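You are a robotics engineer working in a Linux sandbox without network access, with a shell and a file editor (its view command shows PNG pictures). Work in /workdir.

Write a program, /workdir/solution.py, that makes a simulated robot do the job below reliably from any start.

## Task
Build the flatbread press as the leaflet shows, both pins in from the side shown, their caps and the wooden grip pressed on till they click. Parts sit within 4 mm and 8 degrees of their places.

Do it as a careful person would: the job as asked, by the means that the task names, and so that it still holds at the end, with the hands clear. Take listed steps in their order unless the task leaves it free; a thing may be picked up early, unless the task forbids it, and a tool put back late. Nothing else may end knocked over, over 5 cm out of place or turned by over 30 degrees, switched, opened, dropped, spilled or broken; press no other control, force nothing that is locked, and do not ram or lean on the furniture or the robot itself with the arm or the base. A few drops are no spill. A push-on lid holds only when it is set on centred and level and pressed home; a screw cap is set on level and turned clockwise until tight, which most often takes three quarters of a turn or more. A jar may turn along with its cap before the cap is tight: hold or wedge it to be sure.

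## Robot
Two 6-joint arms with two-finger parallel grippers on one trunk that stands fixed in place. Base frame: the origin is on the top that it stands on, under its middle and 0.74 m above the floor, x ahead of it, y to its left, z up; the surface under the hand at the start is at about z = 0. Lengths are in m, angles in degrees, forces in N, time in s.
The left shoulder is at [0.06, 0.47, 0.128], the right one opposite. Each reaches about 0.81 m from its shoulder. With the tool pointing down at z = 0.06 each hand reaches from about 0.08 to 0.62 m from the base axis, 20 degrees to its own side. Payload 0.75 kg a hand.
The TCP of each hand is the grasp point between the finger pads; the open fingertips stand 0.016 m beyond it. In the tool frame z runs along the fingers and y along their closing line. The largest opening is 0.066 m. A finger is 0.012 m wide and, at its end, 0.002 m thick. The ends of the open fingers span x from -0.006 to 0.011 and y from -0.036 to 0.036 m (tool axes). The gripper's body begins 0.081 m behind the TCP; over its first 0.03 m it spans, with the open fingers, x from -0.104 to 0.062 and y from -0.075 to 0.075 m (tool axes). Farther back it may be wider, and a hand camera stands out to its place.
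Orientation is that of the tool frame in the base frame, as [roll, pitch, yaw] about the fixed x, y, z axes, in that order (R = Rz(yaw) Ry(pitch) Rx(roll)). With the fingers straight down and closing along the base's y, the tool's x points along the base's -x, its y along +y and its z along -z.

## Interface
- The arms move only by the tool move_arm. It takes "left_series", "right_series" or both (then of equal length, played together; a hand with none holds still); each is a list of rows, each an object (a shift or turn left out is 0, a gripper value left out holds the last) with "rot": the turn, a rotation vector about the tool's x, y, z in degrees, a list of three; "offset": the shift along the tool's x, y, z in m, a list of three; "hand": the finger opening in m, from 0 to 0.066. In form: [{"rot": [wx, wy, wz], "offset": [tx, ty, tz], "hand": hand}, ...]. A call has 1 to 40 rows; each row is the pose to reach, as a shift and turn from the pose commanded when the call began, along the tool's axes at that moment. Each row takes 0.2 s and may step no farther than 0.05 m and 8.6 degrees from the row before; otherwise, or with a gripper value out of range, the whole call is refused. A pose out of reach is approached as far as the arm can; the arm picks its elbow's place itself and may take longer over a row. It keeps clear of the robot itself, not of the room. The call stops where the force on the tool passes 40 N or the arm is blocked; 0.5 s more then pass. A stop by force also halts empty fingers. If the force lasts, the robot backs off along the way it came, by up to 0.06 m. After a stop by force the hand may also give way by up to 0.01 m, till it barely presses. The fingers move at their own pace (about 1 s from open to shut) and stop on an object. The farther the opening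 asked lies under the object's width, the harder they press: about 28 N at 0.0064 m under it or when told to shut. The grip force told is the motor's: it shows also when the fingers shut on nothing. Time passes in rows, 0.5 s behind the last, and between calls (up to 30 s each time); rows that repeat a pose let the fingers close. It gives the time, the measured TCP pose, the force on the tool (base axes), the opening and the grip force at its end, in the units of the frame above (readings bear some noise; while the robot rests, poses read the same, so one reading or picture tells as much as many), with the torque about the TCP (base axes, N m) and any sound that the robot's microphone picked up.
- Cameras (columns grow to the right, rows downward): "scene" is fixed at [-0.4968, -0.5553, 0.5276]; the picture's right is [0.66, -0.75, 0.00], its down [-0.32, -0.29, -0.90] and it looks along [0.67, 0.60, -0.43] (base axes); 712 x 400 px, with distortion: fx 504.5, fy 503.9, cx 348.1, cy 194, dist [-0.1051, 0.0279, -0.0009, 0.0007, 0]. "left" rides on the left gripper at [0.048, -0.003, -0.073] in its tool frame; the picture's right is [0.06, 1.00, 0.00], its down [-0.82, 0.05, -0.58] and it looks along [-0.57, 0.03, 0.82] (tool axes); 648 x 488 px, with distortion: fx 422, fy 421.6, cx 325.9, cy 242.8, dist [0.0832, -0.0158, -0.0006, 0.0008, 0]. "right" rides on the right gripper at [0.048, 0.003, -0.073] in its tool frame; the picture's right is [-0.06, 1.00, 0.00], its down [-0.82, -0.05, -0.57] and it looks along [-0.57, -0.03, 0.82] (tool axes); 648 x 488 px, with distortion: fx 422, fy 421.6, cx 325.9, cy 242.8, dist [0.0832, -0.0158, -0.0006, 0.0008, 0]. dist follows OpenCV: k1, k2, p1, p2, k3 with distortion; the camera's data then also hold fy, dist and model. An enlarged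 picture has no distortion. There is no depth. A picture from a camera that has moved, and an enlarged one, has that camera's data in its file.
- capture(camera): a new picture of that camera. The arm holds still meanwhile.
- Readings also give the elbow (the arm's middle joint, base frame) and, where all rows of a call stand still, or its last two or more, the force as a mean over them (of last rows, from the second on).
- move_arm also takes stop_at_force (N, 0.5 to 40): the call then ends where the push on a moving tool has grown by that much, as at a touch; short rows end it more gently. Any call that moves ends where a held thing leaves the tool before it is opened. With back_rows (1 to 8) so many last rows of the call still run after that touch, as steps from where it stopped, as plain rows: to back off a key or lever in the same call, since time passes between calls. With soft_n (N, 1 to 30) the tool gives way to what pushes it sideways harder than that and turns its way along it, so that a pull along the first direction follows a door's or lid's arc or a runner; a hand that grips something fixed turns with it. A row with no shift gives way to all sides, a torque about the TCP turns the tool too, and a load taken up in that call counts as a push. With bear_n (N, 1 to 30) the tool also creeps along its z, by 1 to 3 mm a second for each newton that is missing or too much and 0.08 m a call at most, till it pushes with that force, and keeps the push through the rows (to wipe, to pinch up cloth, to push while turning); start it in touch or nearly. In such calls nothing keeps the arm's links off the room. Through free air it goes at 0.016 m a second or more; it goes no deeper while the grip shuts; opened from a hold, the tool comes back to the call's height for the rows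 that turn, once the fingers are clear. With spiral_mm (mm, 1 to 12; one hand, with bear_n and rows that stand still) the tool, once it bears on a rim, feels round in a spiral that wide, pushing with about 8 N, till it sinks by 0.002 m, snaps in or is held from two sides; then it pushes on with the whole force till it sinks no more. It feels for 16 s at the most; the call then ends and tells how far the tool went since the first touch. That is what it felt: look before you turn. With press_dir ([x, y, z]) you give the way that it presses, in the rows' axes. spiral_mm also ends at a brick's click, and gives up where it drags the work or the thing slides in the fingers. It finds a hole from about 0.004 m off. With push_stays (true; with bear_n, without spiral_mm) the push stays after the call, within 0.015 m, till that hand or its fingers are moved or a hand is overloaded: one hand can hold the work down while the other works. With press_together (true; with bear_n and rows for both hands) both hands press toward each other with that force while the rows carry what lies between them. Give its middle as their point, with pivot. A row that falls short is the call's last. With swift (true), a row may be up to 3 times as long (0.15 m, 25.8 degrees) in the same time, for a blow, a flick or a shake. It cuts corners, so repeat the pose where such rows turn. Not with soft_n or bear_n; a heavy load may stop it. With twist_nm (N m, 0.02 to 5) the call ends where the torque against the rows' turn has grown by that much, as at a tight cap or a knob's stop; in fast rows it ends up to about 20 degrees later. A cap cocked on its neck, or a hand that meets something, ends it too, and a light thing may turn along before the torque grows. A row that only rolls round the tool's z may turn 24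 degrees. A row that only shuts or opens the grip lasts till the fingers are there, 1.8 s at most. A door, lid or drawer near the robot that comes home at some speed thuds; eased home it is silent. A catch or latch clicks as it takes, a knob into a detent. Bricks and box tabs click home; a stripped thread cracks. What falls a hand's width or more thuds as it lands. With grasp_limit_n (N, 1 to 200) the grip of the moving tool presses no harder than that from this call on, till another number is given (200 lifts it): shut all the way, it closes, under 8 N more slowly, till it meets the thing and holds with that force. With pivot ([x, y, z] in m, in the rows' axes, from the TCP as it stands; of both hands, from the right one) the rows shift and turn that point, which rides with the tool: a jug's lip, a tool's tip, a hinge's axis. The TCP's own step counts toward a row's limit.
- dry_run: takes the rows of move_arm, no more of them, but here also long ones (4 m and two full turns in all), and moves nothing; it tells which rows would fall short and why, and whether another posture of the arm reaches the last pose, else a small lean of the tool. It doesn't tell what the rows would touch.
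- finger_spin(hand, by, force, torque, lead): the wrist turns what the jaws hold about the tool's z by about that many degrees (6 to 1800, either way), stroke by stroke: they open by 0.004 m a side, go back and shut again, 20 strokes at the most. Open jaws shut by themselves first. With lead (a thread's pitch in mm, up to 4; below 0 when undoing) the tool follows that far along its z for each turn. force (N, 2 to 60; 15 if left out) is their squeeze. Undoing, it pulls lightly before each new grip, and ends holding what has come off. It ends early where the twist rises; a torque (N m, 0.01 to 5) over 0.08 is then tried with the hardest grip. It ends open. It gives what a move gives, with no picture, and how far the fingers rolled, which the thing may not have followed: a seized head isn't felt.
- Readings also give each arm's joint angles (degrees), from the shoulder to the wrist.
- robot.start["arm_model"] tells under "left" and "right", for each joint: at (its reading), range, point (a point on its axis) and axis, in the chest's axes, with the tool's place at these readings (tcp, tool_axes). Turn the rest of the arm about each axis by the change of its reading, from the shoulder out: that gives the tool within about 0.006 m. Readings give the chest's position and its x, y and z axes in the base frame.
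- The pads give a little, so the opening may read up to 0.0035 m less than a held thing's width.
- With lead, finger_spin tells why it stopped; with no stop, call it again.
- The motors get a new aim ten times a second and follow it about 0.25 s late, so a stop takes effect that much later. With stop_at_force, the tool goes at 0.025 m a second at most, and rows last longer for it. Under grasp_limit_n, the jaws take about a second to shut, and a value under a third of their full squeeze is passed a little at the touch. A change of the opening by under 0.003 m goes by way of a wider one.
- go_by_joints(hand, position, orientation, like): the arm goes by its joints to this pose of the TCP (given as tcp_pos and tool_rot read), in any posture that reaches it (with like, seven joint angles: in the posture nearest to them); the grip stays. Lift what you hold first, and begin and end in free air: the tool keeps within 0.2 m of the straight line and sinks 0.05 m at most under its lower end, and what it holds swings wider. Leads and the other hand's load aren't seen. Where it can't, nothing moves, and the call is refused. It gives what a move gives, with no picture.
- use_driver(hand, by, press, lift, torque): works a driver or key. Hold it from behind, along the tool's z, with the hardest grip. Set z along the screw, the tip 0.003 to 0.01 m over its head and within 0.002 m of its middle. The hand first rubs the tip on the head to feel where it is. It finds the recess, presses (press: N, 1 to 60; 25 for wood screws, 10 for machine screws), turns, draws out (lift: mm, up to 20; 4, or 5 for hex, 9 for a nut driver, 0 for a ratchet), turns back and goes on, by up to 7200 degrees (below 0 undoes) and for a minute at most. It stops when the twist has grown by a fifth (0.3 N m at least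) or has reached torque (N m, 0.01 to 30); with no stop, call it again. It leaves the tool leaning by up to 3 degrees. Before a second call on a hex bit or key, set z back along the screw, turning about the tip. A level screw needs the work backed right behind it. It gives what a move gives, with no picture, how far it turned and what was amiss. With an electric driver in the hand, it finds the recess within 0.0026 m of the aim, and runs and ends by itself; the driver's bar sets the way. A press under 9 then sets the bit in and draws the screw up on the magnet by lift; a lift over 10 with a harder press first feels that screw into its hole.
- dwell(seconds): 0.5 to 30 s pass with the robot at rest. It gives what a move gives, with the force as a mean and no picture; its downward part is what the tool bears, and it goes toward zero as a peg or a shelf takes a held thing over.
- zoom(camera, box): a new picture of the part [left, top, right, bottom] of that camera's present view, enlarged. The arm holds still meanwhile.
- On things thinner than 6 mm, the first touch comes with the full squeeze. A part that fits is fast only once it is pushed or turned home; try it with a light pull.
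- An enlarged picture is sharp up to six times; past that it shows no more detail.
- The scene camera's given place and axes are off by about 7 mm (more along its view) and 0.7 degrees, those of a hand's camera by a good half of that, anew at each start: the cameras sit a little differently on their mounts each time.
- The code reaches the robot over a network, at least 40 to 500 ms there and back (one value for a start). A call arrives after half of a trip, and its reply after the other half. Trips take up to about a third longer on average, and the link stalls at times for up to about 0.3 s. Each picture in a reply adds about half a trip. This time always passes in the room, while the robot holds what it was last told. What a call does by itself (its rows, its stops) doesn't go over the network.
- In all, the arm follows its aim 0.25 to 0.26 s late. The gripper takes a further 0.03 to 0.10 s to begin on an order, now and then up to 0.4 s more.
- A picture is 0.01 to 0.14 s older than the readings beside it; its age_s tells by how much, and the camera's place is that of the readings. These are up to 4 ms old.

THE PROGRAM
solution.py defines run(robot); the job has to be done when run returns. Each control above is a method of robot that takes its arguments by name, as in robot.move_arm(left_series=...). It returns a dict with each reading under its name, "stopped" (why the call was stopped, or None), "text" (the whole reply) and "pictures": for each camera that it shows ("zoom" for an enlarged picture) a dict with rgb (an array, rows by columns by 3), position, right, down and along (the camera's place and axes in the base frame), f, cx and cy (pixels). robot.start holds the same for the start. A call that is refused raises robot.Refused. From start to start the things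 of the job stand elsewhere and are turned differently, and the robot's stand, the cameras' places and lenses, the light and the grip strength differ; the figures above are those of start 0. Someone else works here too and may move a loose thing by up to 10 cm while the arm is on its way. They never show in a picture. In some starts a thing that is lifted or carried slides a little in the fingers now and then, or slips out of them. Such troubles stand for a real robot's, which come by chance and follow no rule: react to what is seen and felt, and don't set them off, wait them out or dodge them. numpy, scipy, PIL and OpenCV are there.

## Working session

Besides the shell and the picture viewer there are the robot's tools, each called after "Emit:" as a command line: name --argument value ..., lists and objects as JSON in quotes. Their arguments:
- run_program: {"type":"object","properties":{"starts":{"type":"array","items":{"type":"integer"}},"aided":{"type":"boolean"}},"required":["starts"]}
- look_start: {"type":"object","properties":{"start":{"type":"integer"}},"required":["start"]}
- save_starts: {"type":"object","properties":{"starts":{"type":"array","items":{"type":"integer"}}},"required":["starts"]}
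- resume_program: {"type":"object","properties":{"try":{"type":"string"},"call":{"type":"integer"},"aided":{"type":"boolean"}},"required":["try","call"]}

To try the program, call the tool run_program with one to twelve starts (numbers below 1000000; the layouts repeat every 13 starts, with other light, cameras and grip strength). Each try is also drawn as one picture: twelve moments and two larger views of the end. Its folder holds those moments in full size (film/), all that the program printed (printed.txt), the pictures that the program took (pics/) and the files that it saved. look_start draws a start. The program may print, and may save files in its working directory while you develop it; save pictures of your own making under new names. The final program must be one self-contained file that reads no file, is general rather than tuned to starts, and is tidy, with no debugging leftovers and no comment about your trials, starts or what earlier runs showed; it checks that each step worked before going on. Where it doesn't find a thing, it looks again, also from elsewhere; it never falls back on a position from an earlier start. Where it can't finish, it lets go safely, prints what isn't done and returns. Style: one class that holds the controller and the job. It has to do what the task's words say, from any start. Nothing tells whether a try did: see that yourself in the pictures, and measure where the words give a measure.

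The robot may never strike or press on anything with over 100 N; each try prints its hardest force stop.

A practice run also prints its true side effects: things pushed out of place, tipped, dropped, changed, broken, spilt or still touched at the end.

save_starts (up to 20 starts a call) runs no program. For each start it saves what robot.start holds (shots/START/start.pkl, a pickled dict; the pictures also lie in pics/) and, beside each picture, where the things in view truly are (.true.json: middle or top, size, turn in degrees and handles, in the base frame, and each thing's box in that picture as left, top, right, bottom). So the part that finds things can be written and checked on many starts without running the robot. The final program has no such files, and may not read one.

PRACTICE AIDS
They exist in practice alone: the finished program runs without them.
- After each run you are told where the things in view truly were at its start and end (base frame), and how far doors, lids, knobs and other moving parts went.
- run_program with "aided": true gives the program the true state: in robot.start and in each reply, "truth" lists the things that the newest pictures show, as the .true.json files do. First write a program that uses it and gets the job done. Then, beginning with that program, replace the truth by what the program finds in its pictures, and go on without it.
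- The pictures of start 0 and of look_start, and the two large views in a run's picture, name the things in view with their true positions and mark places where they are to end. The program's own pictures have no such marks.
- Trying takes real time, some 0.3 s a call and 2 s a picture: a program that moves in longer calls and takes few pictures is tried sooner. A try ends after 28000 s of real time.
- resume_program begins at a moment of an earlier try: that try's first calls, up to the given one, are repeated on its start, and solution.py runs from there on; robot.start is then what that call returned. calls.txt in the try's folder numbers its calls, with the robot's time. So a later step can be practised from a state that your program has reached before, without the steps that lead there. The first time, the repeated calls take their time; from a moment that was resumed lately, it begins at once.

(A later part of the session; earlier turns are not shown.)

Emit:
run_program --starts '[64,65,66,67,68,69,70,71]' --aided true

```text
start 64: the program ran to its end; ended at 1553 s after 1024 calls; force stops 0; side effects: none; picture: runs/045_start64/film.png
truly, at the start (base frame, m): press base middle [0.15, -0.006, 0.033], turned -5.0 degrees; press plate middle [0.067, -0.26, 0.013], turned -80.0 degrees; press lever middle [0.056, 0.235, 0.008], turned 91.0 degrees; hinge pin middle [0.192, 0.326, 0.016], turned 180.0 degrees; hinge pin middle [0.128, 0.326, 0.016], turned 180.0 degrees; wooden grip middle [0.064, 0.182, 0.012], turned 76.0 degrees; pin cap middle [0.272, -0.097, 0.01], turned 159.0 degrees; pin cap middle [0.249, -0.188, 0.01], turned 152.0 degrees
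truly, at the end (base frame, m): press base middle [0.217, 0.09, 0.033], turned 10.0 degrees; press plate middle [0.215, 0.105, 0.033], turned 11.0 degrees; press lever middle [0.215, 0.104, 0.054], turned 10.0 degrees; hinge pin middle [0.201, 0.185, 0.033], turned 99.0 degrees; hinge pin middle [0.236, -0.005, 0.053], turned 100.0 degrees; wooden grip middle [0.191, 0.233, 0.054], turned 10.0 degrees; pin cap middle [0.204, -0.011, 0.053], turned 100.0 degrees; pin cap middle [0.169, 0.18, 0.033], turned 99.0 degrees
3)
#983    look [-29.2  -0.3   0.1] [ 1.  -0.6 -0. ] 0.89(304) 0.89(156) 0.90(161) | 0.98(261) 1.00(165) 0.94(159)
#986    look [-25.4   0.2   0.2] [ 1.2 -0.3 -0.1] 0.91(303) 0.89(147) 0.90(159) | 0.98(252) 1.00(155) 0.93(159)
#989    look [-22.    0.2   0.2] [ 1.4 -0.6 -0.5] 0.92(281) 0.90(139) 0.90(158) | 0.97(227) 1.00(127) 0.94(158)
#993    look [-15.2  -0.7   0. ] [ 1.3 -0.5 -0.4] 0.86(242) 0.85(115) 0.88(160) | 0.98(211) 1.00(113) 0.97(159)
#997    look [-8.3 -0.7 -0.1] [ 0.8 -0.2  0.4] 0.94(167) 0.97(70) 0.90(162) | 0.98(198) 1.00(99) 0.95(155)
#1001    look [-2.7 -0.2 -0. ] [0.5 0.1 0.8] 0.88(122) 0.85(49) 0.87(167) | 0.97(189) 0.99(92) 0.94(142)
#1001 press [-2.7 -0.2 -0. ]
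   #1003 move_arm heard: snap
#1006    look [-0.9  0.2 -0.1] [ 1.2 -0.1 -0.3] 0.91(83) 0.84(43) 0.89(172) | 0.95(212) 1.00(91) 0.96(139)
#1009    look [-0.8  0.2 -0.1] [ 1.3  0.2 -0.3] 0.99(88) 0.99(45) 0.86(169) | 0.93(221) 0.97(91) 0.95(141)
#1014 judge high cap 0.00(0) [-0. -0.  0.] grip 0.88(417) [-0.9  0.1  0. ] swing -0.5
#1016 state base [211.6 91.9 -1.1 | 0.1 0.6 100.4] high cap [-0.0 -0.0 -0.0 | 0.0 0.0 0.0] grip [0.5 0.5 1.1 | -0.1 0.5 0.5]
#1016 review
#1023 judge high cap 0.00(0) [-0. -0.  0.] grip 0.89(182) [-0.8 -0.1  0. ] swing -0.8
The press is built.
#1024 end t=1553 cpu=260 rss=198
.
.
.
.
.
.
.
.
.
.
.
.
.
.
.
.
.
.
.
.
.
.
.
.
.
.
.
.
.
.
.
.
.
.
.
.
.
.
.
.
.
.
.
.
.
.
.
.
.
.
.
.
.
.
.
.
.
.
.
.
.
.
.
.
.
.
.
.
.
.
.
.
.
.
.
.
.
.
.
.
.
.
.
.
.
.
.
.
.
.
.
.
.
.
.
.
.
.
.
.
.
.
.
.
.
.
.
.
.
.
.
.
.
.
.
.
.
.
.
.
.
.
.
.
.
.
.
.
.
.
.
.
.
.
.
.
.
.
.
.
.
.
.
.
.
.
.
.
.
.
.
.
.
.
.
.
.
.
.
.
.
.
.
.
.
.
.
.
.
.
.
.
.
.
.
.
.
.
.
.
.
.
.
.
.
.
.
.
.
.
.
.
.
.
.
.
.
.
.
.
.
.
.
.
.
.
.
.
.
.
.
.
.
.
.
.
.
.
.
.
.
.
.
.
.
.
.
.
.
.
.
.
.
.
.
.
.
.
.
.
.
.
.
.
.
.
.
.
.
.
.
.
.
.
.
.
.
.
.
.
.
.
.
.
.
.
.
.
.
.
.
.
.
.
.
.
.
.
.
.
.
.
.
.
.
.
.
.
.
.
.
.
.
.
.
.
.
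.
.
.
.
.
.
.
.
.
.
.
.
.
.
.
.
.
.
.
.
.
.
.
.
.
.
.
.
.
.
.
.
.
.
.
.
.
.
.
.
.
.
.
.
.
.
.
.
.
.
.
.
.
.
.
.
.
.
.
.
.
.
.
.
.
.
.
.
.
.
.
.
.
.
.
.
.
.
.
.
.
.
.
.
.
.
.
.
.
.
.
.
.
.
.
.
.
.
.
.
.
.
.
.
.
.
.
.
.
.
.
.
.
.
.
.
.
.
.
.
.
.
.
.
.
.
.
.
.
.
.
.
.
.
.
.
.
.
.
.
.
.
.
.
.
.
.
.
.
.
.
.
.
.
.
.
.
.
.
.
.
.
.
.
.
.
.
.
.
.
.
.
.
.
.
.
.
.
.
.
.
.
.
.
.
.
.
.
.
.
.
.
.
.
.
.
.
.
.
.
.
.
.
.
.
.
.
.
.
.
.
.
.
.
.
.
.
.
.
.
.
.
.
.
.
.
.
.
.
.
.
.
.
.
.
.
.
.
.
.
.
.
.
.
.
.
.
.
.
.
.
.
.
.
.
.
.
.
.
.
.
.
.
.
.
.
.
.
.
.
.
.
.
.
.
.
.
.
.
.
.
.
.
.
.
.
.
.
.
.
.
.
.
.
.
.
.
.
.
.
.
.
.

start 65: the program ran to its end; ended at 547 s after 357 calls; force stops 0; side effects: none; picture: runs/045_start65/film.png
truly, at the start (base frame, m): press base middle [0.223, 0.034, 0.033], turned 139.0 degrees; press plate middle [0.203, 0.317, 0.013], turned -88.0 degrees; press lever middle [0.18, -0.164, 0.008], turned -98.0 degrees; hinge pin middle [0.058, -0.276, 0.016], turned 0.0 degrees; hinge pin middle [0.122, -0.276, 0.016], turned 0.0 degrees; wooden grip middle [0.184, -0.272, 0.012], turned -84.0 degrees; pin cap middle [0.009, 0.094, 0.01], turned -24.0 degrees; pin cap middle [0.053, 0.206, 0.01], turned 17.0 degrees; leaflet middle [0.501, 0.005, 0.133], turned -91.0 degrees
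truly, at the end (base frame, m): press base middle [0.242, 0.049, 0.033], turned 168.0 degrees; press plate middle [0.239, 0.033, 0.033], turned 168.0 degrees; press lever middle [0.18, -0.164, 0.008], turned -98.0 degrees; hinge pin middle [0.058, -0.276, 0.016], turned 0.0 degrees; hinge pin middle [0.216, -0.045, 0.034], turned 93.0 degrees; wooden grip middle [0.184, -0.272, 0.012], turned -84.0 degrees; pin cap middle [0.009, 0.094, 0.01], turned -24.0 degrees; pin cap middle [0.049, 0.365, 0.009], turned 65.0 degrees; leaflet middle [0.501, 0.005, 0.133], turned -91.0 degrees
.1   0.5] 0.97(113) 0.97(76) | 0.96(298) 0.93(116)
#225    look [-17.3   0.5   0.1] [-16.9   0.1   0.5] 0.97(107) 0.94(78) | 0.98(296) 0.91(108)
#229    look [-10.6   1.    0.5] [-16.9  -0.2   0.8] 0.92(100) 0.93(68) | 0.94(288) 0.86(126)
#233    look [-3.5  2.9  1.2] [-16.5  -0.8   2.1] 0.97(96) 0.88(81) | 0.89(282) 0.84(76)
#237 judge plate 0.91(312) [0.4 0.6 0.3] low pin 0.93(304) [-4.4 -0.4  0.2] 
#239 state base [244.5 48.7 -1.0 | 0.5 0.0 -102.3] plate [0.4 0.6 0.3 | -0.1 -0.1 -0.1] low pin [-4.4 -0.4 0.2 | 0.0 -1.1 -0.8]
#239 == mount low cap t=332 cpu=88
 lw 24#245 grasp low cap [55.5 204.7 9.1 | -0.1 -0.1 -73.6] [-1.1 0.0 11.6 | 180.0 20.0 180.0] margin 22
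#258 take left low cap True 19.0 m=0.99 [3.3 -0.0 11.7 | 179.4 -19.2 -179.7]
#264 DROP low cap [50.0 201.0 120.0 | 0.7 7.7 -67.5]
   #265 move_arm heard: thud
#266 Trouble: the low cap slipped out of the fingers
#266 LET GO [None, None]
#268 SEARCH low cap [0.05  0.201 0.   ]
#271 TRUTH cap off 277 {'centre': [0.049, 0.365, 0.009], 'size': [0.021, 0.021, 0.018], 'yaw': 65.0, 'tilt': 180, 'foot_top_z': [0.0, 0.018]}
#312 Trouble: the low cap is not found
#312 LET GO [None, None]
#314 SEARCH low cap [0.05  0.201 0.   ]
#357 Trouble: the low cap is not found
#357 GIVE UP
The press is built.
#357 end t=547 cpu=122 rss=195
.
.
.
.
.
.
.
.
.
.
.
.
.
.
.
.
.
.
.
.
.
.
.
.
.
.
.
.
.
.
.
.
.
.
.
.
.
.
.
.
.
.
.
.
.
.
.
.
.
.
.
.
.
.
.
.
.
.
.
.
.
.
.
.
.
.
.
.
.
.
.
.
.
.
.
.
.
.
.
.
.
.
.
.
.
.
.
.
.
.
.
.
.
.
.
.
.
.
.
.
.
.
.
.
.
.
.
.
.
.
.
.
.
.
.
.
.
.
.
.
.
.
.
.
.
.
.
.
.
.
.
.
.
.
.
.
.
.
.
.
.
.
.
.
.
.
.
.
.
.
.
.
.
.
.
.
.
.
.
.
.
.
.
.
.
.
.
.
.
.
.
.
.
.
.
.
.
.
.
.
.
.
.
.
.
.
.
.
.
.
.
.
.
.
.
.
.
.
.
.
.
.
.
.
.
.
.
.
.
.
.
.
.
.
.
.
.
.
.
.
.
.
.
.
.
.
.
.
.
.
.
.
.
.
.
.
.
.
.
.
.
.
.
.
.
.
.
.
.
.
.
.
.
.
.
.
.
.
.
.
.
.
.
.
.
.
.
.
.
.
.
.
.
.
.
.
.
.
.
.
.
.
.
.
.
.
.
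.
.
.
.
.
.
.
.
.
.
.
.
.
.
.
.
.
.
.
.
.
.
.
.
.
.
.
.
.
.
.
.
.
.
.
.
.
.
.
.
.
.
.
.
.
.
.
.
.
.
.
.
.
.
.
.
.
.
.
.
.
.
.
.
.
.
.
.
.
.
.
.
.
.
.
.
.
.
.
.
.
.
.
.
.
.
.
.
.
.
.
.
.
.
.
.
.
.
.
.
.
.
.
.
.
.
.
.
.
.
.
.
.
.
.
.
.
.
.
.
.
.
.
.
.
.
.
.
.
.
.
.
.
.
.
.
.
.
.
.
.
.
.
.
.
.
.
.
.
.
.
.
.
.
.
.
.
.
.
.
.
.
.
.
.
.
.
.
.
.
.
.
.
.
.
.
.
.
.
.
.
.
.
.
.
.
.
.
.
.
.
.
.
.
.
.
.
.
.
.
.
.
.
.
.
.
.
.
.
.
.
.
.
.
.
.
.
.
.
.
.
.
.
.
.
.
.
.
.
.
.
.
.
.
.
.
.
.
.
.
.
.
.
.
.
.
.
.
.
.
.
.
.
.
.
.
.
.
.
.
.
.
.
.
.
.
.
.
.
.
.
.
.
.
.
.
.
.
.
.
.
.
.
.
.
.
.
.
.
.
.
.
.
.
.
.
.
.
.
.
.
.
.
.
.
.
.
.
.
.
.
.
.

start 66: the program ran to its end; ended at 973 s after 663 calls; force stops 0; side effects: none; picture: runs/045_start66/film.png
truly, at the start (base frame, m): press base middle [0.238, 0.03, 0.033], turned -27.0 degrees; press plate middle [0.129, -0.239, 0.013], turned -28.0 degrees; press lever middle [0.135, 0.212, 0.008], turned 91.0 degrees; hinge pin middle [0.292, 0.326, 0.016], turned 180.0 degrees; hinge pin middle [0.228, 0.326, 0.016], turned 180.0 degrees; wooden grip middle [0.086, 0.299, 0.012], turned 76.0 degrees; pin cap middle [0.313, -0.191, 0.01], turned 180.0 degrees; pin cap middle [0.327, -0.256, 0.01], turned 167.0 degrees
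truly, at the end (base frame, m): press base middle [0.238, 0.03, 0.033], turned -27.0 degrees; press plate middle [0.245, 0.044, 0.033], turned -26.0 degrees; press lever middle [0.244, 0.044, 0.054], turned -27.0 degrees; hinge pin middle [0.283, 0.116, 0.033], turned -115.0 degrees; hinge pin middle [0.195, -0.057, 0.053], turned 63.0 degrees; wooden grip middle [0.304, 0.16, 0.054], turned -27.0 degrees; pin cap middle [0.253, 0.13, 0.033], turned -115.0 degrees; pin cap middle [0.166, -0.042, 0.053], turned 63.0 degrees
0.91(130) 0.90(142)
#620    look [-17.6  -0.4   0.1] [-1.  -0.6  0.5] 0.93(244) 0.96(127) 0.92(155) | 0.88(175) 0.86(96) 0.92(139)
#624    look [-10.4   0.2  -0.2] [-0.6 -0.4  0.5] 0.87(195) 0.91(97) 0.88(161) | 0.93(174) 0.92(82) 0.92(142)
#628    look [-2.9 -0.  -0.1] [ 0.  -0.4  0.5] 0.89(128) 1.00(55) 0.83(166) | 0.96(161) 1.00(72) 0.93(130)
#628 press [-2.9 -0.  -0.1]
   #631 move_arm heard: snap
#634    look [-0.7  0.1 -0. ] [ 0.8 -0.6  0.1] 0.95(113) 1.00(42) 0.86(169) | 0.94(171) 0.99(91) 0.95(128)
#637    look [-0.8 -0.   0. ] [ 0.   0.2 -0.1] 0.93(120) 1.00(42) 0.84(168) | 0.95(213) 1.00(91) 0.93(129)
#640    look [-0.5  0.1  0.3] [ 0.6 -0.7 -0.4] 0.94(98) 1.00(39) 0.91(164) | 0.98(196) 0.98(91) 0.95(129)
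#643    look [-0.7  0.   0.2] [-0.2  0.1 -0. ] 0.94(119) 1.00(38) 0.89(164) | 0.96(198) 1.00(91) 0.95(126)
#646    look [-0.6  0.1  0.3] [0.3 0.4 0. ] 0.95(114) 1.00(38) 0.92(165) | 0.93(187) 0.98(91) 0.93(124)
#651 judge high cap 0.00(0) [-0. -0.  0.] grip 0.91(419) [-0.6  0.   0.1] swing -0.9
#653 state base [237.7 33.9 -1.5 | -0.3 -0.5 65.1] high cap [-0.0 -0.0 -0.0 | -0.0 -0.0 -0.0] grip [-0.3 1.0 0.6 | -1.0 0.0 -0.5]
#653 review
#661 judge high cap 0.00(0) [-0. -0.  0.] grip 0.80(236) [-0.1 -0.1 -0. ] swing -0.4
The press is built.
#663 end t=973 cpu=173 rss=203
.
.
.
.
.
.
.
.
.
.
.
.
.
.
.
.
.
.
.
.
.
.
.
.
.
.
.
.
.
.
.
.
.
.
.
.
.
.
.
.
.
.
.
.
.
.
.
.
.
.
.
.
.
.
.
.
.
.
.
.
.
.
.
.
.
.
.
.
.
.
.
.
.
.
.
.
.
.
.
.
.
.
.
.
.
.
.
.
.
.
.
.
.
.
.
.
.
.
.
.
.
.
.
.
.
.
.
.
.
.
.
.
.
.
.
.
.
.
.
.
.
.
.
.
.
.
.
.
.
.
.
.
.
.
.
.
.
.
.
.
.
.
.
.
.
.
.
.
.
.
.
.
.
.
.
.
.
.
.
.
.
.
.
.
.
.
.
.
.
.
.
.
.
.
.
.
.
.
.
.
.
.
.
.
.
.
.
.
.
.
.
.
.
.
.
.
.
.
.
.
.
.
.
.
.
.
.
.
.
.
.
.
.
.
.
.
.
.
.
.
.
.
.
.
.
.
.
.
.
.
.
.
.
.
.
.
.
.
.
.
.
.
.
.
.
.
.
.
.
.
.
.
.
.
.
.
.
.
.
.
.
.
.
.
.
.
.
.
.
.
.
.
.
.
.
.
.
.
.
.
.
.
.
.
.
.
.
.
.
.
.
.
.
.
.
.
.
.
.
.
.
.
.
.
.
.
.
.
.
.
.
.
.
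.
.
.
.
.
.
.
.
.
.
.
.
.
.
.
.
.
.
.
.
.
.
.
.
.
.
.
.
.
.
.
.
.
.
.
.
.
.
.
.
.
.
.
.
.
.
.
.
.
.
.
.
.
.
.
.
.
.
.
.
.
.
.
.
.
.
.
.
.
.
.
.
.
.
.
.
.
.
.
.
.
.
.
.
.
.
.
.
.
.
.
.
.
.
.
.
.
.
.
.
.
.
.
.
.
.
.
.
.
.
.
.
.
.
.
.
.
.
.
.
.
.
.
.
.
.
.
.
.
.
.
.
.
.
.
.
.
.
.
.
.
.
.
.
.
.
.
.
.
.
.
.
.
.
.
.
.
.
.
.
.
.
.
.
.
.
.
.
.
.
.
.
.
.
.
.
.
.
.
.
.
.
.
.
.
.
.
.
.
.
.
.
.
.
.
.
.
.
.
.
.
.
.
.
.
.
.
.
.
.
.
.
.
.
.
.
.
.
.
.
.
.
.
.
.
.
.
.
.
.
.
.
.
.
.
.
.
.
.
.
.
.
.
.
.
.
.
.
.
.
.
.
.
.
.
.
.
.
.
.
.
.
.
.
.
.
.
.
.
.
.
.
.
.
.
.
.
.
.
.
.
.
.
.
.
.
.

start 67: the program ran to its end; ended at 1344 s after 711 calls; force stops 0; side effects: none; picture: runs/045_start67/film.png
truly, at the start (base frame, m): press base middle [0.194, -0.005, 0.033], turned 87.0 degrees; press plate middle [0.123, -0.289, 0.013], turned -104.0 degrees; press lever middle [0.127, 0.145, 0.008], turned 97.0 degrees; hinge pin middle [0.242, 0.326, 0.016], turned 180.0 degrees; hinge pin middle [0.178, 0.326, 0.016], turned 180.0 degrees; wooden grip middle [-0.041, 0.261, 0.012], turned 124.0 degrees; pin cap middle [0.262, -0.176, 0.01], turned -166.0 degrees; pin cap middle [0.324, -0.174, 0.01], turned -159.0 degrees
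truly, at the end (base frame, m): press base middle [0.25, -0.008, 0.033], turned 21.0 degrees; press plate middle [0.245, 0.007, 0.033], turned 22.0 degrees; press lever middle [0.244, 0.007, 0.054], turned 26.0 degrees; hinge pin middle [0.217, 0.082, 0.033], turned 111.0 degrees; hinge pin middle [0.178, 0.329, 0.021], turned 27.0 degrees; wooden grip middle [-0.041, 0.261, 0.012], turned 124.0 degrees; pin cap middle [0.186, 0.071, 0.033], turned 111.0 degrees; leaflet middle [-0.182, -0.048, 0.133], turned 89.0 degrees
rm can: row 2 (row 2: the arm would meet the robot's body; short by 0.003 m and 0.0 degrees)
   #596 move_arm left hand out of reach, approached as far as the arm can: row 1 (row 1: the arm would meet the robot's body; short by 0.013 m and 1.0 degrees)
   #598 move_arm left hand out of reach, approached as far as the arm can: row 1 (row 1: the arm would meet the robot's body; short by 0.013 m and 1.0 degrees)
#601  at [181.0 348.8 40.6 | 0.5 -0.6 -91.6]
#604 review
#606 TRUTH pin off 21 {'centre': [0.178, 0.329, 0.021], 'size': [0.02, 0.02, 0.07], 'yaw': 27.0, 'tilt': 70, 'foot_top_z': [-0.004, 0.046]}
#608 judge low cap 0.00(0) [-0. -0.  0.] lever 0.92(80) [ 0.4  0.2 -0.1] swing -0.3
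#610 judge low cap 0.93(170) [ 1.7  0.1 -0.2] lever 0.88(176) [1.3 0.5 0. ] swing 0.1
#611 == mount lever t=1080 cpu=193
#614 SEARCH lever [0.251 0.001 0.   ]
#616 TRUTH lever off 1000 {'centre': [0.244, 0.007, 0.054], 'size': [0.016, 0.016, 0.246], 'yaw': 26.0, 'tilt': 90, 'foot_top_z': [0.046, 0.062]}
#620  found lever [379.0 -299.5 7.5 | -0.1 0.2 110.1]
#622 SEARCH lever [ 0.341 -0.196  0.   ]
#667 Trouble: the lever is not found
#667 LET GO [None, None]
#669 SEARCH lever [ 0.341 -0.196  0.   ]
#711 Trouble: the lever is not found
#711 GIVE UP
The press is built.
#711 end t=1343 cpu=250 rss=197
.
.
.
.
.
.
.
.
.
.
.
.
.
.
.
.
.
.
.
.
.
.
.
.
.
.
.
.
.
.
.
.
.
.
.
.
.
.
.
.
.
.
.
.
.
.
.
.
.
.
.
.
.
.
.
.
.
.
.
.
.
.
.
.
.
.
.
.
.
.
.
.
.
.
.
.
.
.
.
.
.
.
.
.
.
.
.
.
.
.
.
.
.
.
.
.
.
.
.
.
.
.
.
.
.
.
.
.
.
.
.
.
.
.
.
.
.
.
.
.
.
.
.
.
.
.
.
.
.
.
.
.
.
.
.
.
.
.
.
.
.
.
.
.
.
.
.
.
.
.
.
.
.
.
.
.
.
.
.
.
.
.
.
.
.
.
.
.
.
.
.
.
.
.
.
.
.
.
.
.
.
.
.
.
.
.
.
.
.
.
.
.
.
.
.
.
.
.
.
.
.
.
.
.
.
.
.
.
.
.
.
.
.
.
.
.
.
.
.
.
.
.
.
.
.
.
.
.
.
.
.
.
.
.
.
.
.
.
.
.
.
.
.
.
.
.
.
.
.
.
.
.
.
.
.
.
.
.
.
.
.
.
.
.
.
.
.
.
.
.
.
.
.
.
.
.
.
.
.
.
.
.
.
.
.
.
.
.
.
.
.
.
.
.
.
.
.
.
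.
.
.
.
.
.
.
.
.
.
.
.
.
.
.
.
.
.
.
.
.
.
.
.
.
.
.
.
.
.
.
.
.
.
.
.
.
.
.
.
.
.
.
.
.
.
.
.
.
.
.
.
.
.
.
.
.
.
.
.
.
.
.
.
.
.
.
.
.
.
.
.
.
.
.
.
.
.
.
.
.
.
.
.
.
.
.
.
.
.
.
.
.
.
.
.
.
.
.
.
.
.
.
.
.
.
.
.
.
.
.
.
.
.
.
.
.
.
.
.
.
.
.
.
.
.
.
.
.
.
.
.
.
.
.
.
.
.
.
.
.
.
.
.
.
.
.
.
.
.
.
.
.
.
.
.
.
.
.
.
.
.
.
.
.
.
.
.
.
.
.
.
.
.
.
.
.
.
.
.
.
.
.
.
.
.
.
.
.
.
.
.
.
.
.
.
.
.
.
.
.
.
.
.
.
.
.
.
.
.
.
.
.
.
.
.
.
.
.
.
.
.
.
.
.
.
.
.
.
.
.
.
.
.
.
.
.
.
.
.
.
.
.
.
.
.
.
.
.
.
.
.
.
.
.
.
.
.
.
.
.
.
.
.
.
.
.
.
.
.
.
.
.
.
.
.
.
.
.
.
.
.
.
.
.
.
.
.
.
.
.
.
.
.
.
.
.
.
.
.
.
.

start 68: the program ran to its end; ended at 970 s after 651 calls; force stops 0; side effects: none; picture: runs/045_start68/film.png
truly, at the start (base frame, m): press base middle [0.191, -0.023, 0.033], turned -96.0 degrees; press plate middle [0.26, 0.329, 0.013], turned -103.0 degrees; press lever middle [0.124, -0.165, 0.008], turned -100.0 degrees; hinge pin middle [0.058, -0.276, 0.016], turned 0.0 degrees; hinge pin middle [0.122, -0.276, 0.016], turned 0.0 degrees; wooden grip middle [0.341, -0.208, 0.012], turned -97.0 degrees; pin cap middle [0.03, 0.128, 0.01], turned -42.0 degrees; pin cap middle [0.147, 0.188, 0.01], turned -20.0 degrees
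truly, at the end (base frame, m): press base middle [0.191, -0.023, 0.033], turned -95.0 degrees; press plate middle [0.207, -0.024, 0.033], turned -95.0 degrees; press lever middle [0.206, -0.024, 0.054], turned -95.0 degrees; hinge pin middle [0.095, -0.016, 0.053], turned -5.0 degrees; hinge pin middle [0.287, -0.033, 0.033], turned -6.0 degrees; wooden grip middle [0.336, -0.036, 0.054], turned -95.0 degrees; pin cap middle [0.29, 0.0, 0.033], turned 174.0 degrees; pin cap middle [0.098, 0.016, 0.053], turned -5.0 degrees; leaflet middle [0.512, 0.0, 0.133], turned -93.0 degrees
606    look [-38.7  -0.9  -3.8] [ 1.4  1.6 -0.3] 0.84(388) 0.87(205) 0.95(205) | 0.94(348) 0.90(158) 0.90(158)
#609    look [-40.    0.5  -0.3] [-0.2  0.1 -0.1] 0.76(367) 0.74(192) 0.95(205) | 0.94(362) 0.90(172) 0.89(162)
#615    look [-29.1  -0.1  -0.5] [-0.  -0.1  0. ] 0.87(303) 0.95(155) 0.90(177) | 0.91(210) 0.90(146) 0.93(154)
#618    look [-24.2  -0.5  -0.1] [-0.2 -0.4 -0.3] 0.94(247) 0.94(139) 0.88(173) | 0.90(176) 0.88(110) 0.94(154)
#622    look [-17.7  -0.4   0.7] [-0.1 -0.2 -0.1] 0.91(238) 0.91(112) 0.86(175) | 0.87(186) 0.84(117) 0.93(155)
#626    look [-10.5  -0.1   0.4] [-0.1 -0.4  0.2] 0.92(179) 0.98(73) 0.88(181) | 0.95(146) 0.92(82) 0.92(153)
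#630    look [-3.3 -0.1  0.6] [-0.1 -0.   0. ] 0.91(114) 0.85(51) 0.89(183) | 0.90(177) 0.90(88) 0.86(142)
#630 press [-3.3 -0.1  0.6]
   #633 move_arm heard: snap
#636    look [-0.7 -0.3  0.3] [ 0.4 -0.2 -0. ] 0.92(84) 0.89(43) 0.92(186) | 0.91(179) 0.91(90) 0.88(137)
#641 judge high cap 0.00(0) [-0. -0.  0.] grip 0.87(407) [-1.1  0.1  0.1] swing -0.2
#643 state base [191.6 -24.0 -0.6 | -0.1 -0.2 -5.6] high cap [-0.0 -0.0 -0.0 | 0.0 -0.0 -0.0] grip [-0.1 0.3 0.5 | 0.7 -0.1 -0.2]
#643 review
#650 judge high cap 0.00(0) [-0. -0.  0.] grip 0.87(234) [0.1 0.1 0.1] swing -0.0
The press is built.
#651 end t=970 cpu=174 rss=199
.
.
.
.
.
.
.
.
.
.
.
.
.
.
.
.
.
.
.
.
.
.
.
.
.
.
.
.
.
.
.
.
.
.
.
.
.
.
.
.
.
.
.
.
.
.
.
.
.
.
.
.
.
.
.
.
.
.
.
.
.
.
.
.
.
.
.
.
.
.
.
.
.
.
.
.
.
.
.
.
.
.
.
.
.
.
.
.
.
.
.
.
.
.
.
.
.
.
.
.
.
.
.
.
.
.
.
.
.
.
.
.
.
.
.
.
.
.
.
.
.
.
.
.
.
.
.
.
.
.
.
.
.
.
.
.
.
.
.
.
.
.
.
.
.
.
.
.
.
.
.
.
.
.
.
.
.
.
.
.
.
.
.
.
.
.
.
.
.
.
.
.
.
.
.
.
.
.
.
.
.
.
.
.
.
.
.
.
.
.
.
.
.
.
.
.
.
.
.
.
.
.
.
.
.
.
.
.
.
.
.
.
.
.
.
.
.
.
.
.
.
.
.
.
.
.
.
.
.
.
.
.
.
.
.
.
.
.
.
.
.
.
.
.
.
.
.
.
.
.
.
.
.
.
.
.
.
.
.
.
.
.
.
.
.
.
.
.
.
.
.
.
.
.
.
.
.
.
.
.
.
.
.
.
.
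.
.
.
.
.
.
.
.
.
.
.
.
.
.
.
.
.
.
.
.
.
.
.
.
.
.
.
.
.
.
.
.
.
.
.
.
.
.
.
.
.
.
.
.
.
.
.
.
.
.
.
.
.
.
.
.
.
.
.
.
.
.
.
.
.
.
.
.
.
.
.
.
.
.
.
.
.
.
.
.
.
.
.
.
.
.
.
.
.
.
.
.
.
.
.
.
.
.
.
.
.
.
.
.
.
.
.
.
.
.
.
.
.
.
.
.
.
.
.
.
.
.
.
.
.
.
.
.
.
.
.
.
.
.
.
.
.
.
.
.
.
.
.
.
.
.
.
.
.
.
.
.
.
.
.
.
.
.
.
.
.
.
.
.
.
.
.
.
.
.
.
.
.
.
.
.
.
.
.
.
.
.
.
.
.
.
.
.
.
.
.
.
.
.
.
.
.
.
.
.
.
.
.
.
.
.
.
.
.
.
.
.
.
.
.
.
.
.
.
.
.
.
.
.
.
.
.
.
.
.
.
.
.
.
.
.
.
.
.
.
.
.
.
.
.
.
.
.
.
.
.
.
.
.
.
.
.
.
.
.
.
.
.
.
.
.
.
.
.
.
.
.
.
.
.
.
.
.
.
.
.
.
.
.
.
.
.
.
.
.
.
.
.
.
.
.
.
.
.
.
.
.
.
.
.
.
.
.
.
.
.
.
.
.
.

start 69: the program ran to its end; ended at 292 s after 160 calls; force stops 0; side effects: none; picture: runs/045_start69/film.png
truly, at the start (base frame, m): press base middle [0.178, 0.072, 0.033], turned -12.0 degrees; press plate middle [0.244, 0.347, 0.013], turned -9.0 degrees; press lever middle [0.094, -0.119, 0.008], turned -99.0 degrees; hinge pin middle [0.058, -0.276, 0.016], turned 0.0 degrees; hinge pin middle [0.122, -0.276, 0.016], turned 0.0 degrees; wooden grip middle [0.252, -0.253, 0.012], turned -82.0 degrees; pin cap middle [0.015, 0.218, 0.01], turned -23.0 degrees; pin cap middle [0.049, 0.307, 0.01], turned -19.0 degrees; leaflet middle [0.433, -0.088, 0.133], turned -98.0 degrees
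truly, at the end (base frame, m): press base middle [0.221, 0.085, 0.033], turned -162.0 degrees; press plate middle [0.271, 0.337, 0.013], turned -7.0 degrees; press lever middle [0.094, -0.119, 0.008], turned -99.0 degrees; hinge pin middle [0.058, -0.276, 0.016], turned 0.0 degrees; hinge pin middle [0.122, -0.276, 0.016], turned 0.0 degrees; wooden grip middle [0.252, -0.253, 0.012], turned -82.0 degrees; pin cap middle [0.015, 0.218, 0.01], turned -23.0 degrees; pin cap middle [0.049, 0.307, 0.01], turned -19.0 degrees; leaflet middle [0.433, -0.088, 0.133], turned -98.0 degrees
 179.7 0.5 180.0]
#104 TRUTH base off 14 {'centre': [0.221, 0.085, 0.033], 'size': [0.16, 0.217, 0.066], 'yaw': -162.0, 'tilt': 0, 'foot_top_z': [0.0, 0.066]}
#104 inspect base moved 8 mm 4 deg
#105  -> True [228.5 84.5 -1.3 | 0.3 -0.5 -72.1]
#105 == mount plate t=216 cpu=78
 lw 24#111 grasp plate [248.2 333.7 -2.2 | -0.1 0.0 81.7] [12.5 0.0 29.0 | 180.0 0.0 180.0] margin 22
#123 take left plate True 15.6 m=0.99 [12.4 -0.1 28.9 | 179.8 -0.3 179.8]
   #124 stopped: stopped in row 6 (left hand): the held thing left the tool; the commanded pose is now the measured one
#124 Trouble: the plate slipped out of the fingers
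#124 LET GO [None, None]
#128 SEARCH plate [0.249 0.338 0.   ]
#131 TRUTH plate off 1000 {'centre': [0.243, 0.348, 0.013], 'size': [0.152, 0.182, 0.026], 'yaw': -8.0, 'tilt': 0, 'foot_top_z': [0.0, 0.026]}
#131  found plate [246.7 335.0 -2.8 | -0.1 0.1 81.9]
#131 review
#134 == mount plate t=259 cpu=84
 lw 24#140 grasp plate [247.3 334.7 -1.8 | 0.0 -0.0 82.1] [12.5 0.0 29.0 | 180.0 0.0 180.0] margin 22
#153 take left plate True 15.8 m=0.99 [12.6 -0.4 28.3 | 178.9 -0.5 179.9]
#158 DROP plate [273.7 323.7 133.9 | -2.4 -0.7 82.0]
   #159 move_arm heard: thud
#160 Trouble: the plate slipped out of the fingers
#160 GIVE UP
The press is built.
#160 end t=292 cpu=87 rss=195
.
.
.
.
.
.
.
.
.
.
.
.
.
.
.
.
.
.
.
.
.
.
.
.
.
.
.
.
.
.
.
.
.
.
.
.
.
.
.
.
.
.
.
.
.
.
.
.
.
.
.
.
.
.
.
.
.
.
.
.
.
.
.
.
.
.
.
.
.
.
.
.
.
.
.
.
.
.
.
.
.
.
.
.
.
.
.
.
.
.
.
.
.
.
.
.
.
.
.
.
.
.
.
.
.
.
.
.
.
.
.
.
.
.
.
.
.
.
.
.
.
.
.
.
.
.
.
.
.
.
.
.
.
.
.
.
.
.
.
.
.
.
.
.
.
.
.
.
.
.
.
.
.
.
.
.
.
.
.
.
.
.
.
.
.
.
.
.
.
.
.
.
.
.
.
.
.
.
.
.
.
.
.
.
.
.
.
.
.
.
.
.
.
.
.
.
.
.
.
.
.
.
.
.
.
.
.
.
.
.
.
.
.
.
.
.
.
.
.
.
.
.
.
.
.
.
.
.
.
.
.
.
.
.
.
.
.
.
.
.
.
.
.
.
.
.
.
.
.
.
.
.
.
.
.
.
.
.
.
.
.
.
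.
.
.
.
.
.
.
.
.
.
.
.
.
.
.
.
.
.
.
.
.
.
.
.
.
.
.
.
.
.
.
.
.
.
.
.
.
.
.
.
.
.
.
.
.
.
.
.
.
.
.
.
.
.
.
.
.
.
.
.
.
.
.
.
.
.
.
.
.
.
.
.
.
.
.
.
.
.
.
.
.
.
.
.
.
.
.
.
.
.
.
.
.
.
.
.
.
.
.
.
.
.
.
.
.
.
.
.
.
.
.
.
.
.
.
.
.
.
.
.
.
.
.
.
.
.
.
.
.
.
.
.
.
.
.
.
.
.
.
.
.
.
.
.
.
.
.
.
.
.
.
.
.
.
.
.
.
.
.
.
.
.
.
.
.
.
.
.
.
.
.
.
.
.
.
.
.
.
.
.
.
.
.
.
.
.
.
.
.
.
.
.
.
.
.
.
.
.
.
.
.
.
.
.
.
.
.
.
.
.
.
.
.
.
.
.
.
.
.
.
.
.
.
.
.
.
.
.
.
.
.
.
.
.
.
.
.
.
.
.
.
.
.
.
.
.
.
.
.
.
.
.
.
.
.
.
.
.
.
.
.
.
.
.
.
.
.
.
.
.
.
.
.
.
.
.
.
.
.
.
.
.
.
.
.
.
.
.
.
.
.
.
.
.
.
.
.
.
.
.
.
.
.
.
.
.
.
.
.
.
.
.
.
.
.
.
.
.
.
.
.
.
.
.
.
.
.
.
.
.
.
.
.
.
.
.
.
.

start 70: the program ran to its end; ended at 480 s after 310 calls; force stops 0; side effects: none; picture: runs/045_start70/film.png
truly, at the start (base frame, m): press base middle [0.168, 0.075, 0.033], turned 91.0 degrees; press plate middle [0.287, 0.388, 0.013], turned 170.0 degrees; press lever middle [0.105, -0.185, 0.008], turned -98.0 degrees; hinge pin middle [0.058, -0.276, 0.016], turned 0.0 degrees; hinge pin middle [0.122, -0.276, 0.016], turned 0.0 degrees; wooden grip middle [0.243, -0.287, 0.012], turned -80.0 degrees; leaflet middle [0.433, -0.067, 0.133], turned -88.0 degrees
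truly, at the end (base frame, m): press base middle [0.189, 0.0, 0.033], turned 169.0 degrees; press plate middle [0.186, -0.015, 0.033], turned 169.0 degrees; press lever middle [0.106, -0.184, 0.008], turned -98.0 degrees; hinge pin middle [0.058, -0.276, 0.016], turned 0.0 degrees; hinge pin middle [0.15, -0.254, 0.008], turned 38.0 degrees; wooden grip middle [0.243, -0.287, 0.012], turned -80.0 degrees; leaflet middle [0.433, -0.067, 0.133], turned -88.0 degrees
 -0.2 0.6]
#250 == mount low pin t=400 cpu=92
 lw 24#256 grasp low pin [122.0 -303.2 16.3 | 0.0 -0.0 90.1] [-0.6 0.0 9.4 | 180.0 -8.0 180.0] margin 22
#265 take right low pin True 18.5 m=0.84 [-1.9 -0.0 8.9 | 179.9 8.6 -179.8]
   #266 stopped: stopped in row 6 (right hand): the held thing left the tool; the commanded pose is now the measured one
#266 Trouble: the low pin slipped out of the fingers
#266 LET GO [None, None]
   #267 stopped: stopped in row 1 (right hand): the held thing left the tool; the commanded pose is now the measured one
#272 SEARCH low pin [ 0.121 -0.303  0.   ]
#275 TRUTH pin off 63 {'centre': [0.122, -0.281, 0.02], 'size': [0.02, 0.02, 0.07], 'yaw': -22.0, 'tilt': 72, 'foot_top_z': [-0.004, 0.043]}
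#275  found low pin [122.9 -307.7 16.3 | -0.0 -6.0 90.5]
#275 review
#280 judge plate 0.87(254) [ 1.6  0.3 -0. ] 
#281 == mount low pin t=451 cpu=102
#285 inspect low pin moved 6 mm 11 deg
 lw -4 lw -2 lw -2 lw 8 lw 24#291 grasp low pin [122.7 -306.0 10.9 | -0.4 -17.0 92.1] [0.5 0.0 8.8 | 180.0 -15.0 180.0] margin 12
#302 take right low pin True 18.5 m=0.92 [-2.1 -0.0 8.3 | 179.3 15.8 -179.9]
#308 DROP low pin [119.3 -265.3 72.1 | 4.2 -20.5 73.6]
#310 Trouble: the low pin slipped out of the fingers
#310 GIVE UP
The press is built.
#310 end t=480 cpu=107 rss=195
.
.
.
.
.
.
.
.
.
.
.
.
.
.
.
.
.
.
.
.
.
.
.
.
.
.
.
.
.
.
.
.
.
.
.
.
.
.
.
.
.
.
.
.
.
.
.
.
.
.
.
.
.
.
.
.
.
.
.
.
.
.
.
.
.
.
.
.
.
.
.
.
.
.
.
.
.
.
.
.
.
.
.
.
.
.
.
.
.
.
.
.
.
.
.
.
.
.
.
.
.
.
.
.
.
.
.
.
.
.
.
.
.
.
.
.
.
.
.
.
.
.
.
.
.
.
.
.
.
.
.
.
.
.
.
.
.
.
.
.
.
.
.
.
.
.
.
.
.
.
.
.
.
.
.
.
.
.
.
.
.
.
.
.
.
.
.
.
.
.
.
.
.
.
.
.
.
.
.
.
.
.
.
.
.
.
.
.
.
.
.
.
.
.
.
.
.
.
.
.
.
.
.
.
.
.
.
.
.
.
.
.
.
.
.
.
.
.
.
.
.
.
.
.
.
.
.
.
.
.
.
.
.
.
.
.
.
.
.
.
.
.
.
.
.
.
.
.
.
.
.
.
.
.
.
.
.
.
.
.
.
.
.
.
.
.
.
.
.
.
.
.
.
.
.
.
.
.
.
.
.
.
.
.
.
.
.
.
.
.
.
.
.
.
.
.
.
.
.
.
.
.
.
.
.
.
.
.
.
.
.
.
.
.
.
.
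.
.
.
.
.
.
.
.
.
.
.
.
.
.
.
.
.
.
.
.
.
.
.
.
.
.
.
.
.
.
.
.
.
.
.
.
.
.
.
.
.
.
.
.
.
.
.
.
.
.
.
.
.
.
.
.
.
.
.
.
.
.
.
.
.
.
.
.
.
.
.
.
.
.
.
.
.
.
.
.
.
.
.
.
.
.
.
.
.
.
.
.
.
.
.
.
.
.
.
.
.
.
.
.
.
.
.
.
.
.
.
.
.
.
.
.
.
.
.
.
.
.
.
.
.
.
.
.
.
.
.
.
.
.
.
.
.
.
.
.
.
.
.
.
.
.
.
.
.
.
.
.
.
.
.
.
.
.
.
.
.
.
.
.
.
.
.
.
.
.
.
.
.
.
.
.
.
.
.
.
.
.
.
.
.
.
.
.
.
.
.
.
.
.
.
.
.
.
.
.
.
.
.
.
.
.
.
.
.
.
.
.
.
.
.
.
.
.
.
.
.
.
.
.
.
.
.
.
.
.
.
.
.
.
.
.
.
.
.
.
.
.
.
.
.
.
.
.
.
.
.
.
.
.
.
.
.
.
.
.
.
.
.
.
.
.
.
.
.
.
.
.
.
.
.
.
.
.
.
.
.
.
.
.

start 71: the program ran to its end; ended at 984 s after 650 calls; force stops 0; side effects: pr cap0 on the floor; picture: runs/045_start71/film.png
truly, at the start (base frame, m): press base middle [0.23, 0.091, 0.033], turned 151.0 degrees; press plate middle [0.064, -0.204, 0.013], turned 163.0 degrees; press lever middle [0.15, 0.253, 0.008], turned 91.0 degrees; hinge pin middle [0.242, 0.376, 0.016], turned 180.0 degrees; hinge pin middle [0.178, 0.376, 0.016], turned 180.0 degrees; wooden grip middle [0.011, 0.333, 0.012], turned 108.0 degrees; pin cap middle [0.267, -0.141, 0.01], turned -180.0 degrees; pin cap middle [0.269, -0.227, 0.01], turned 172.0 degrees
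truly, at the end (base frame, m): press base middle [0.242, 0.066, 0.033], turned 130.0 degrees; press plate middle [0.229, 0.057, 0.033], turned 132.0 degrees; press lever middle [0.23, 0.056, 0.054], turned 130.0 degrees; hinge pin middle [0.167, 0.005, 0.033], turned 40.0 degrees; hinge pin middle [0.313, 0.131, 0.053], turned -139.0 degrees; wooden grip middle [0.011, 0.333, 0.012], turned 108.0 degrees; pin cap middle [0.148, -0.717, -0.731], turned -125.0 degrees; pin cap middle [0.188, -0.02, 0.033], turned -140.0 degrees; leaflet middle [-0.194, 0.156, 0.133], turned 90.0 degrees
.96(82) | 0.99(252) 0.96(73)
#523    look [-7.5 -0.3  0.4] [-0.6 -0.3 -0.3] 0.97(82) 0.97(82) | 0.98(248) 0.79(88)
#526    look [-3.8  0.4 -0.2] [-0.4  0.4  0.5] 0.99(82) 0.94(79) | 0.97(245) 0.84(65)
#529    look [-2.3  2.  -1. ] [-0.4  1.2  1.9] 1.00(81) 0.94(78) | 0.97(235) 0.85(64)
#533 judge lever 0.98(109) [-0.2  0.7 -0.5] high pin 0.92(322) [-2.2  0.1 -1.3] swing 1.6
#535 state base [239.3 66.2 0.1 | -0.2 -0.4 -139.4] lever [-0.2 0.7 -0.5 | -0.1 -0.0 0.3] high pin [-2.2 0.1 -1.3 | 0.0 0.6 0.5]
#535 == mount high cap t=750 cpu=168
 lw 24#539 grasp high cap [265.6 -138.4 8.7 | -0.1 0.1 91.1] [-2.1 0.0 11.5 | 180.0 25.0 180.0] margin 22
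#549 take right high cap True 18.6 m=0.98 [3.3 -0.0 11.0 | 179.6 -24.3 -179.8]
#554 DROP high cap [336.2 14.2 55.7 | -19.6 -2.8 118.5]
   #556 move_arm heard: thud, thud
#556 Trouble: the high cap slipped out of the fingers
#556 LET GO [None, None]
#558 SEARCH high cap [0.338 0.017 0.   ]
#560 TRUTH cap off 1000 {'centre': [0.148, -0.717, -0.731], 'size': [0.021, 0.021, 0.018], 'yaw': -125.0, 'tilt': 180, 'foot_top_z': [-0.74, -0.722]}
#603 Trouble: the high cap is not found
#603 LET GO [None, None]
#605 SEARCH high cap [0.338 0.017 0.   ]
#650 Trouble: the high cap is not found
#650 GIVE UP
The press is built.
#650 end t=983 cpu=190 rss=200
.
.
.
.
.
.
.
.
.
.
.
.
.
.
.
.
.
.
.
.
.
.
.
.
.
.
.
.
.
.
.
.
.
.
.
.
.
.
.
.
.
.
.
.
.
.
.
.
.
.
.
.
.
.
.
.
.
.
.
.
.
.
.
.
.
.
.
.
.
.
.
.
.
.
.
.
.
.
.
.
.
.
.
.
.
.
.
.
.
.
.
.
.
.
.
.
.
.
.
.
.
.
.
.
.
.
.
.
.
.
.
.
.
.
.
.
.
.
.
.
.
.
.
.
.
.
.
.
.
.
.
.
.
.
.
.
.
.
.
.
.
.
.
.
.
.
.
.
.
.
.
.
.
.
.
.
.
.
.
.
.
.
.
.
.
.
.
.
.
.
.
.
.
.
.
.
.
.
.
.
.
.
.
.
.
.
.
.
.
.
.
.
.
.
.
.
.
.
.
.
.
.
.
.
.
.
.
.
.
.
.
.
.
.
.
.
.
.
.
.
.
.
.
.
.
.
.
.
.
.
.
.
.
.
.
.
.
.
.
.
.
.
.
.
.
.
.
.
.
.
.
.
.
.
.
.
.
.
.
.
.
.
.
.
.
.
.
.
.
.
.
.
.
.
.
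.
.
.
.
.
.
.
.
.
.
.
.
.
.
.
.
.
.
.
.
.
.
.
.
.
.
.
.
.
.
.
.
.
.
.
.
.
.
.
.
.
.
.
.
.
.
.
.
.
.
.
.
.
.
.
.
.
.
.
.
.
.
.
.
.
.
.
.
.
.
.
.
.
.
.
.
.
.
.
.
.
.
.
.
.
.
.
.
.
.
.
.
.
.
.
.
.
.
.
.
.
.
.
.
.
.
.
.
.
.
.
.
.
.
.
.
.
.
.
.
.
.
.
.
.
.
.
.
.
.
.
.
.
.
.
.
.
.
.
.
.
.
.
.
.
.
.
.
.
.
.
.
.
.
.
.
.
.
.
.
.
.
.
.
.
.
.
.
.
.
.
.
.
.
.
.
.
.
.
.
.
.
.
.
.
.
.
.
.
.
.
.
.
.
.
.
.
.
.
.
.
.
.
.
.
.
.
.
.
.
.
.
.
.
.
.
.
.
.
.
.
.
.
.
.
.
.
.
.
.
.
.
.
.
.
.
.
.
.
.
.
.
.
.
.
.
.
.
.
.
.
.
.
.
.
.
.
.
.
.
.
.
.
.
.
.
.
.
.
.
.
.
.
.
.
.
.
.
.
.
.
.
.
.
.
.
.
.
.
.
.
.
.
.
.
.
.
.
.
.
.
.
.
.
.
.
.
.
.
.
.
.
.
.
.
.
.
.
.
.
.
.
.
.
.
```

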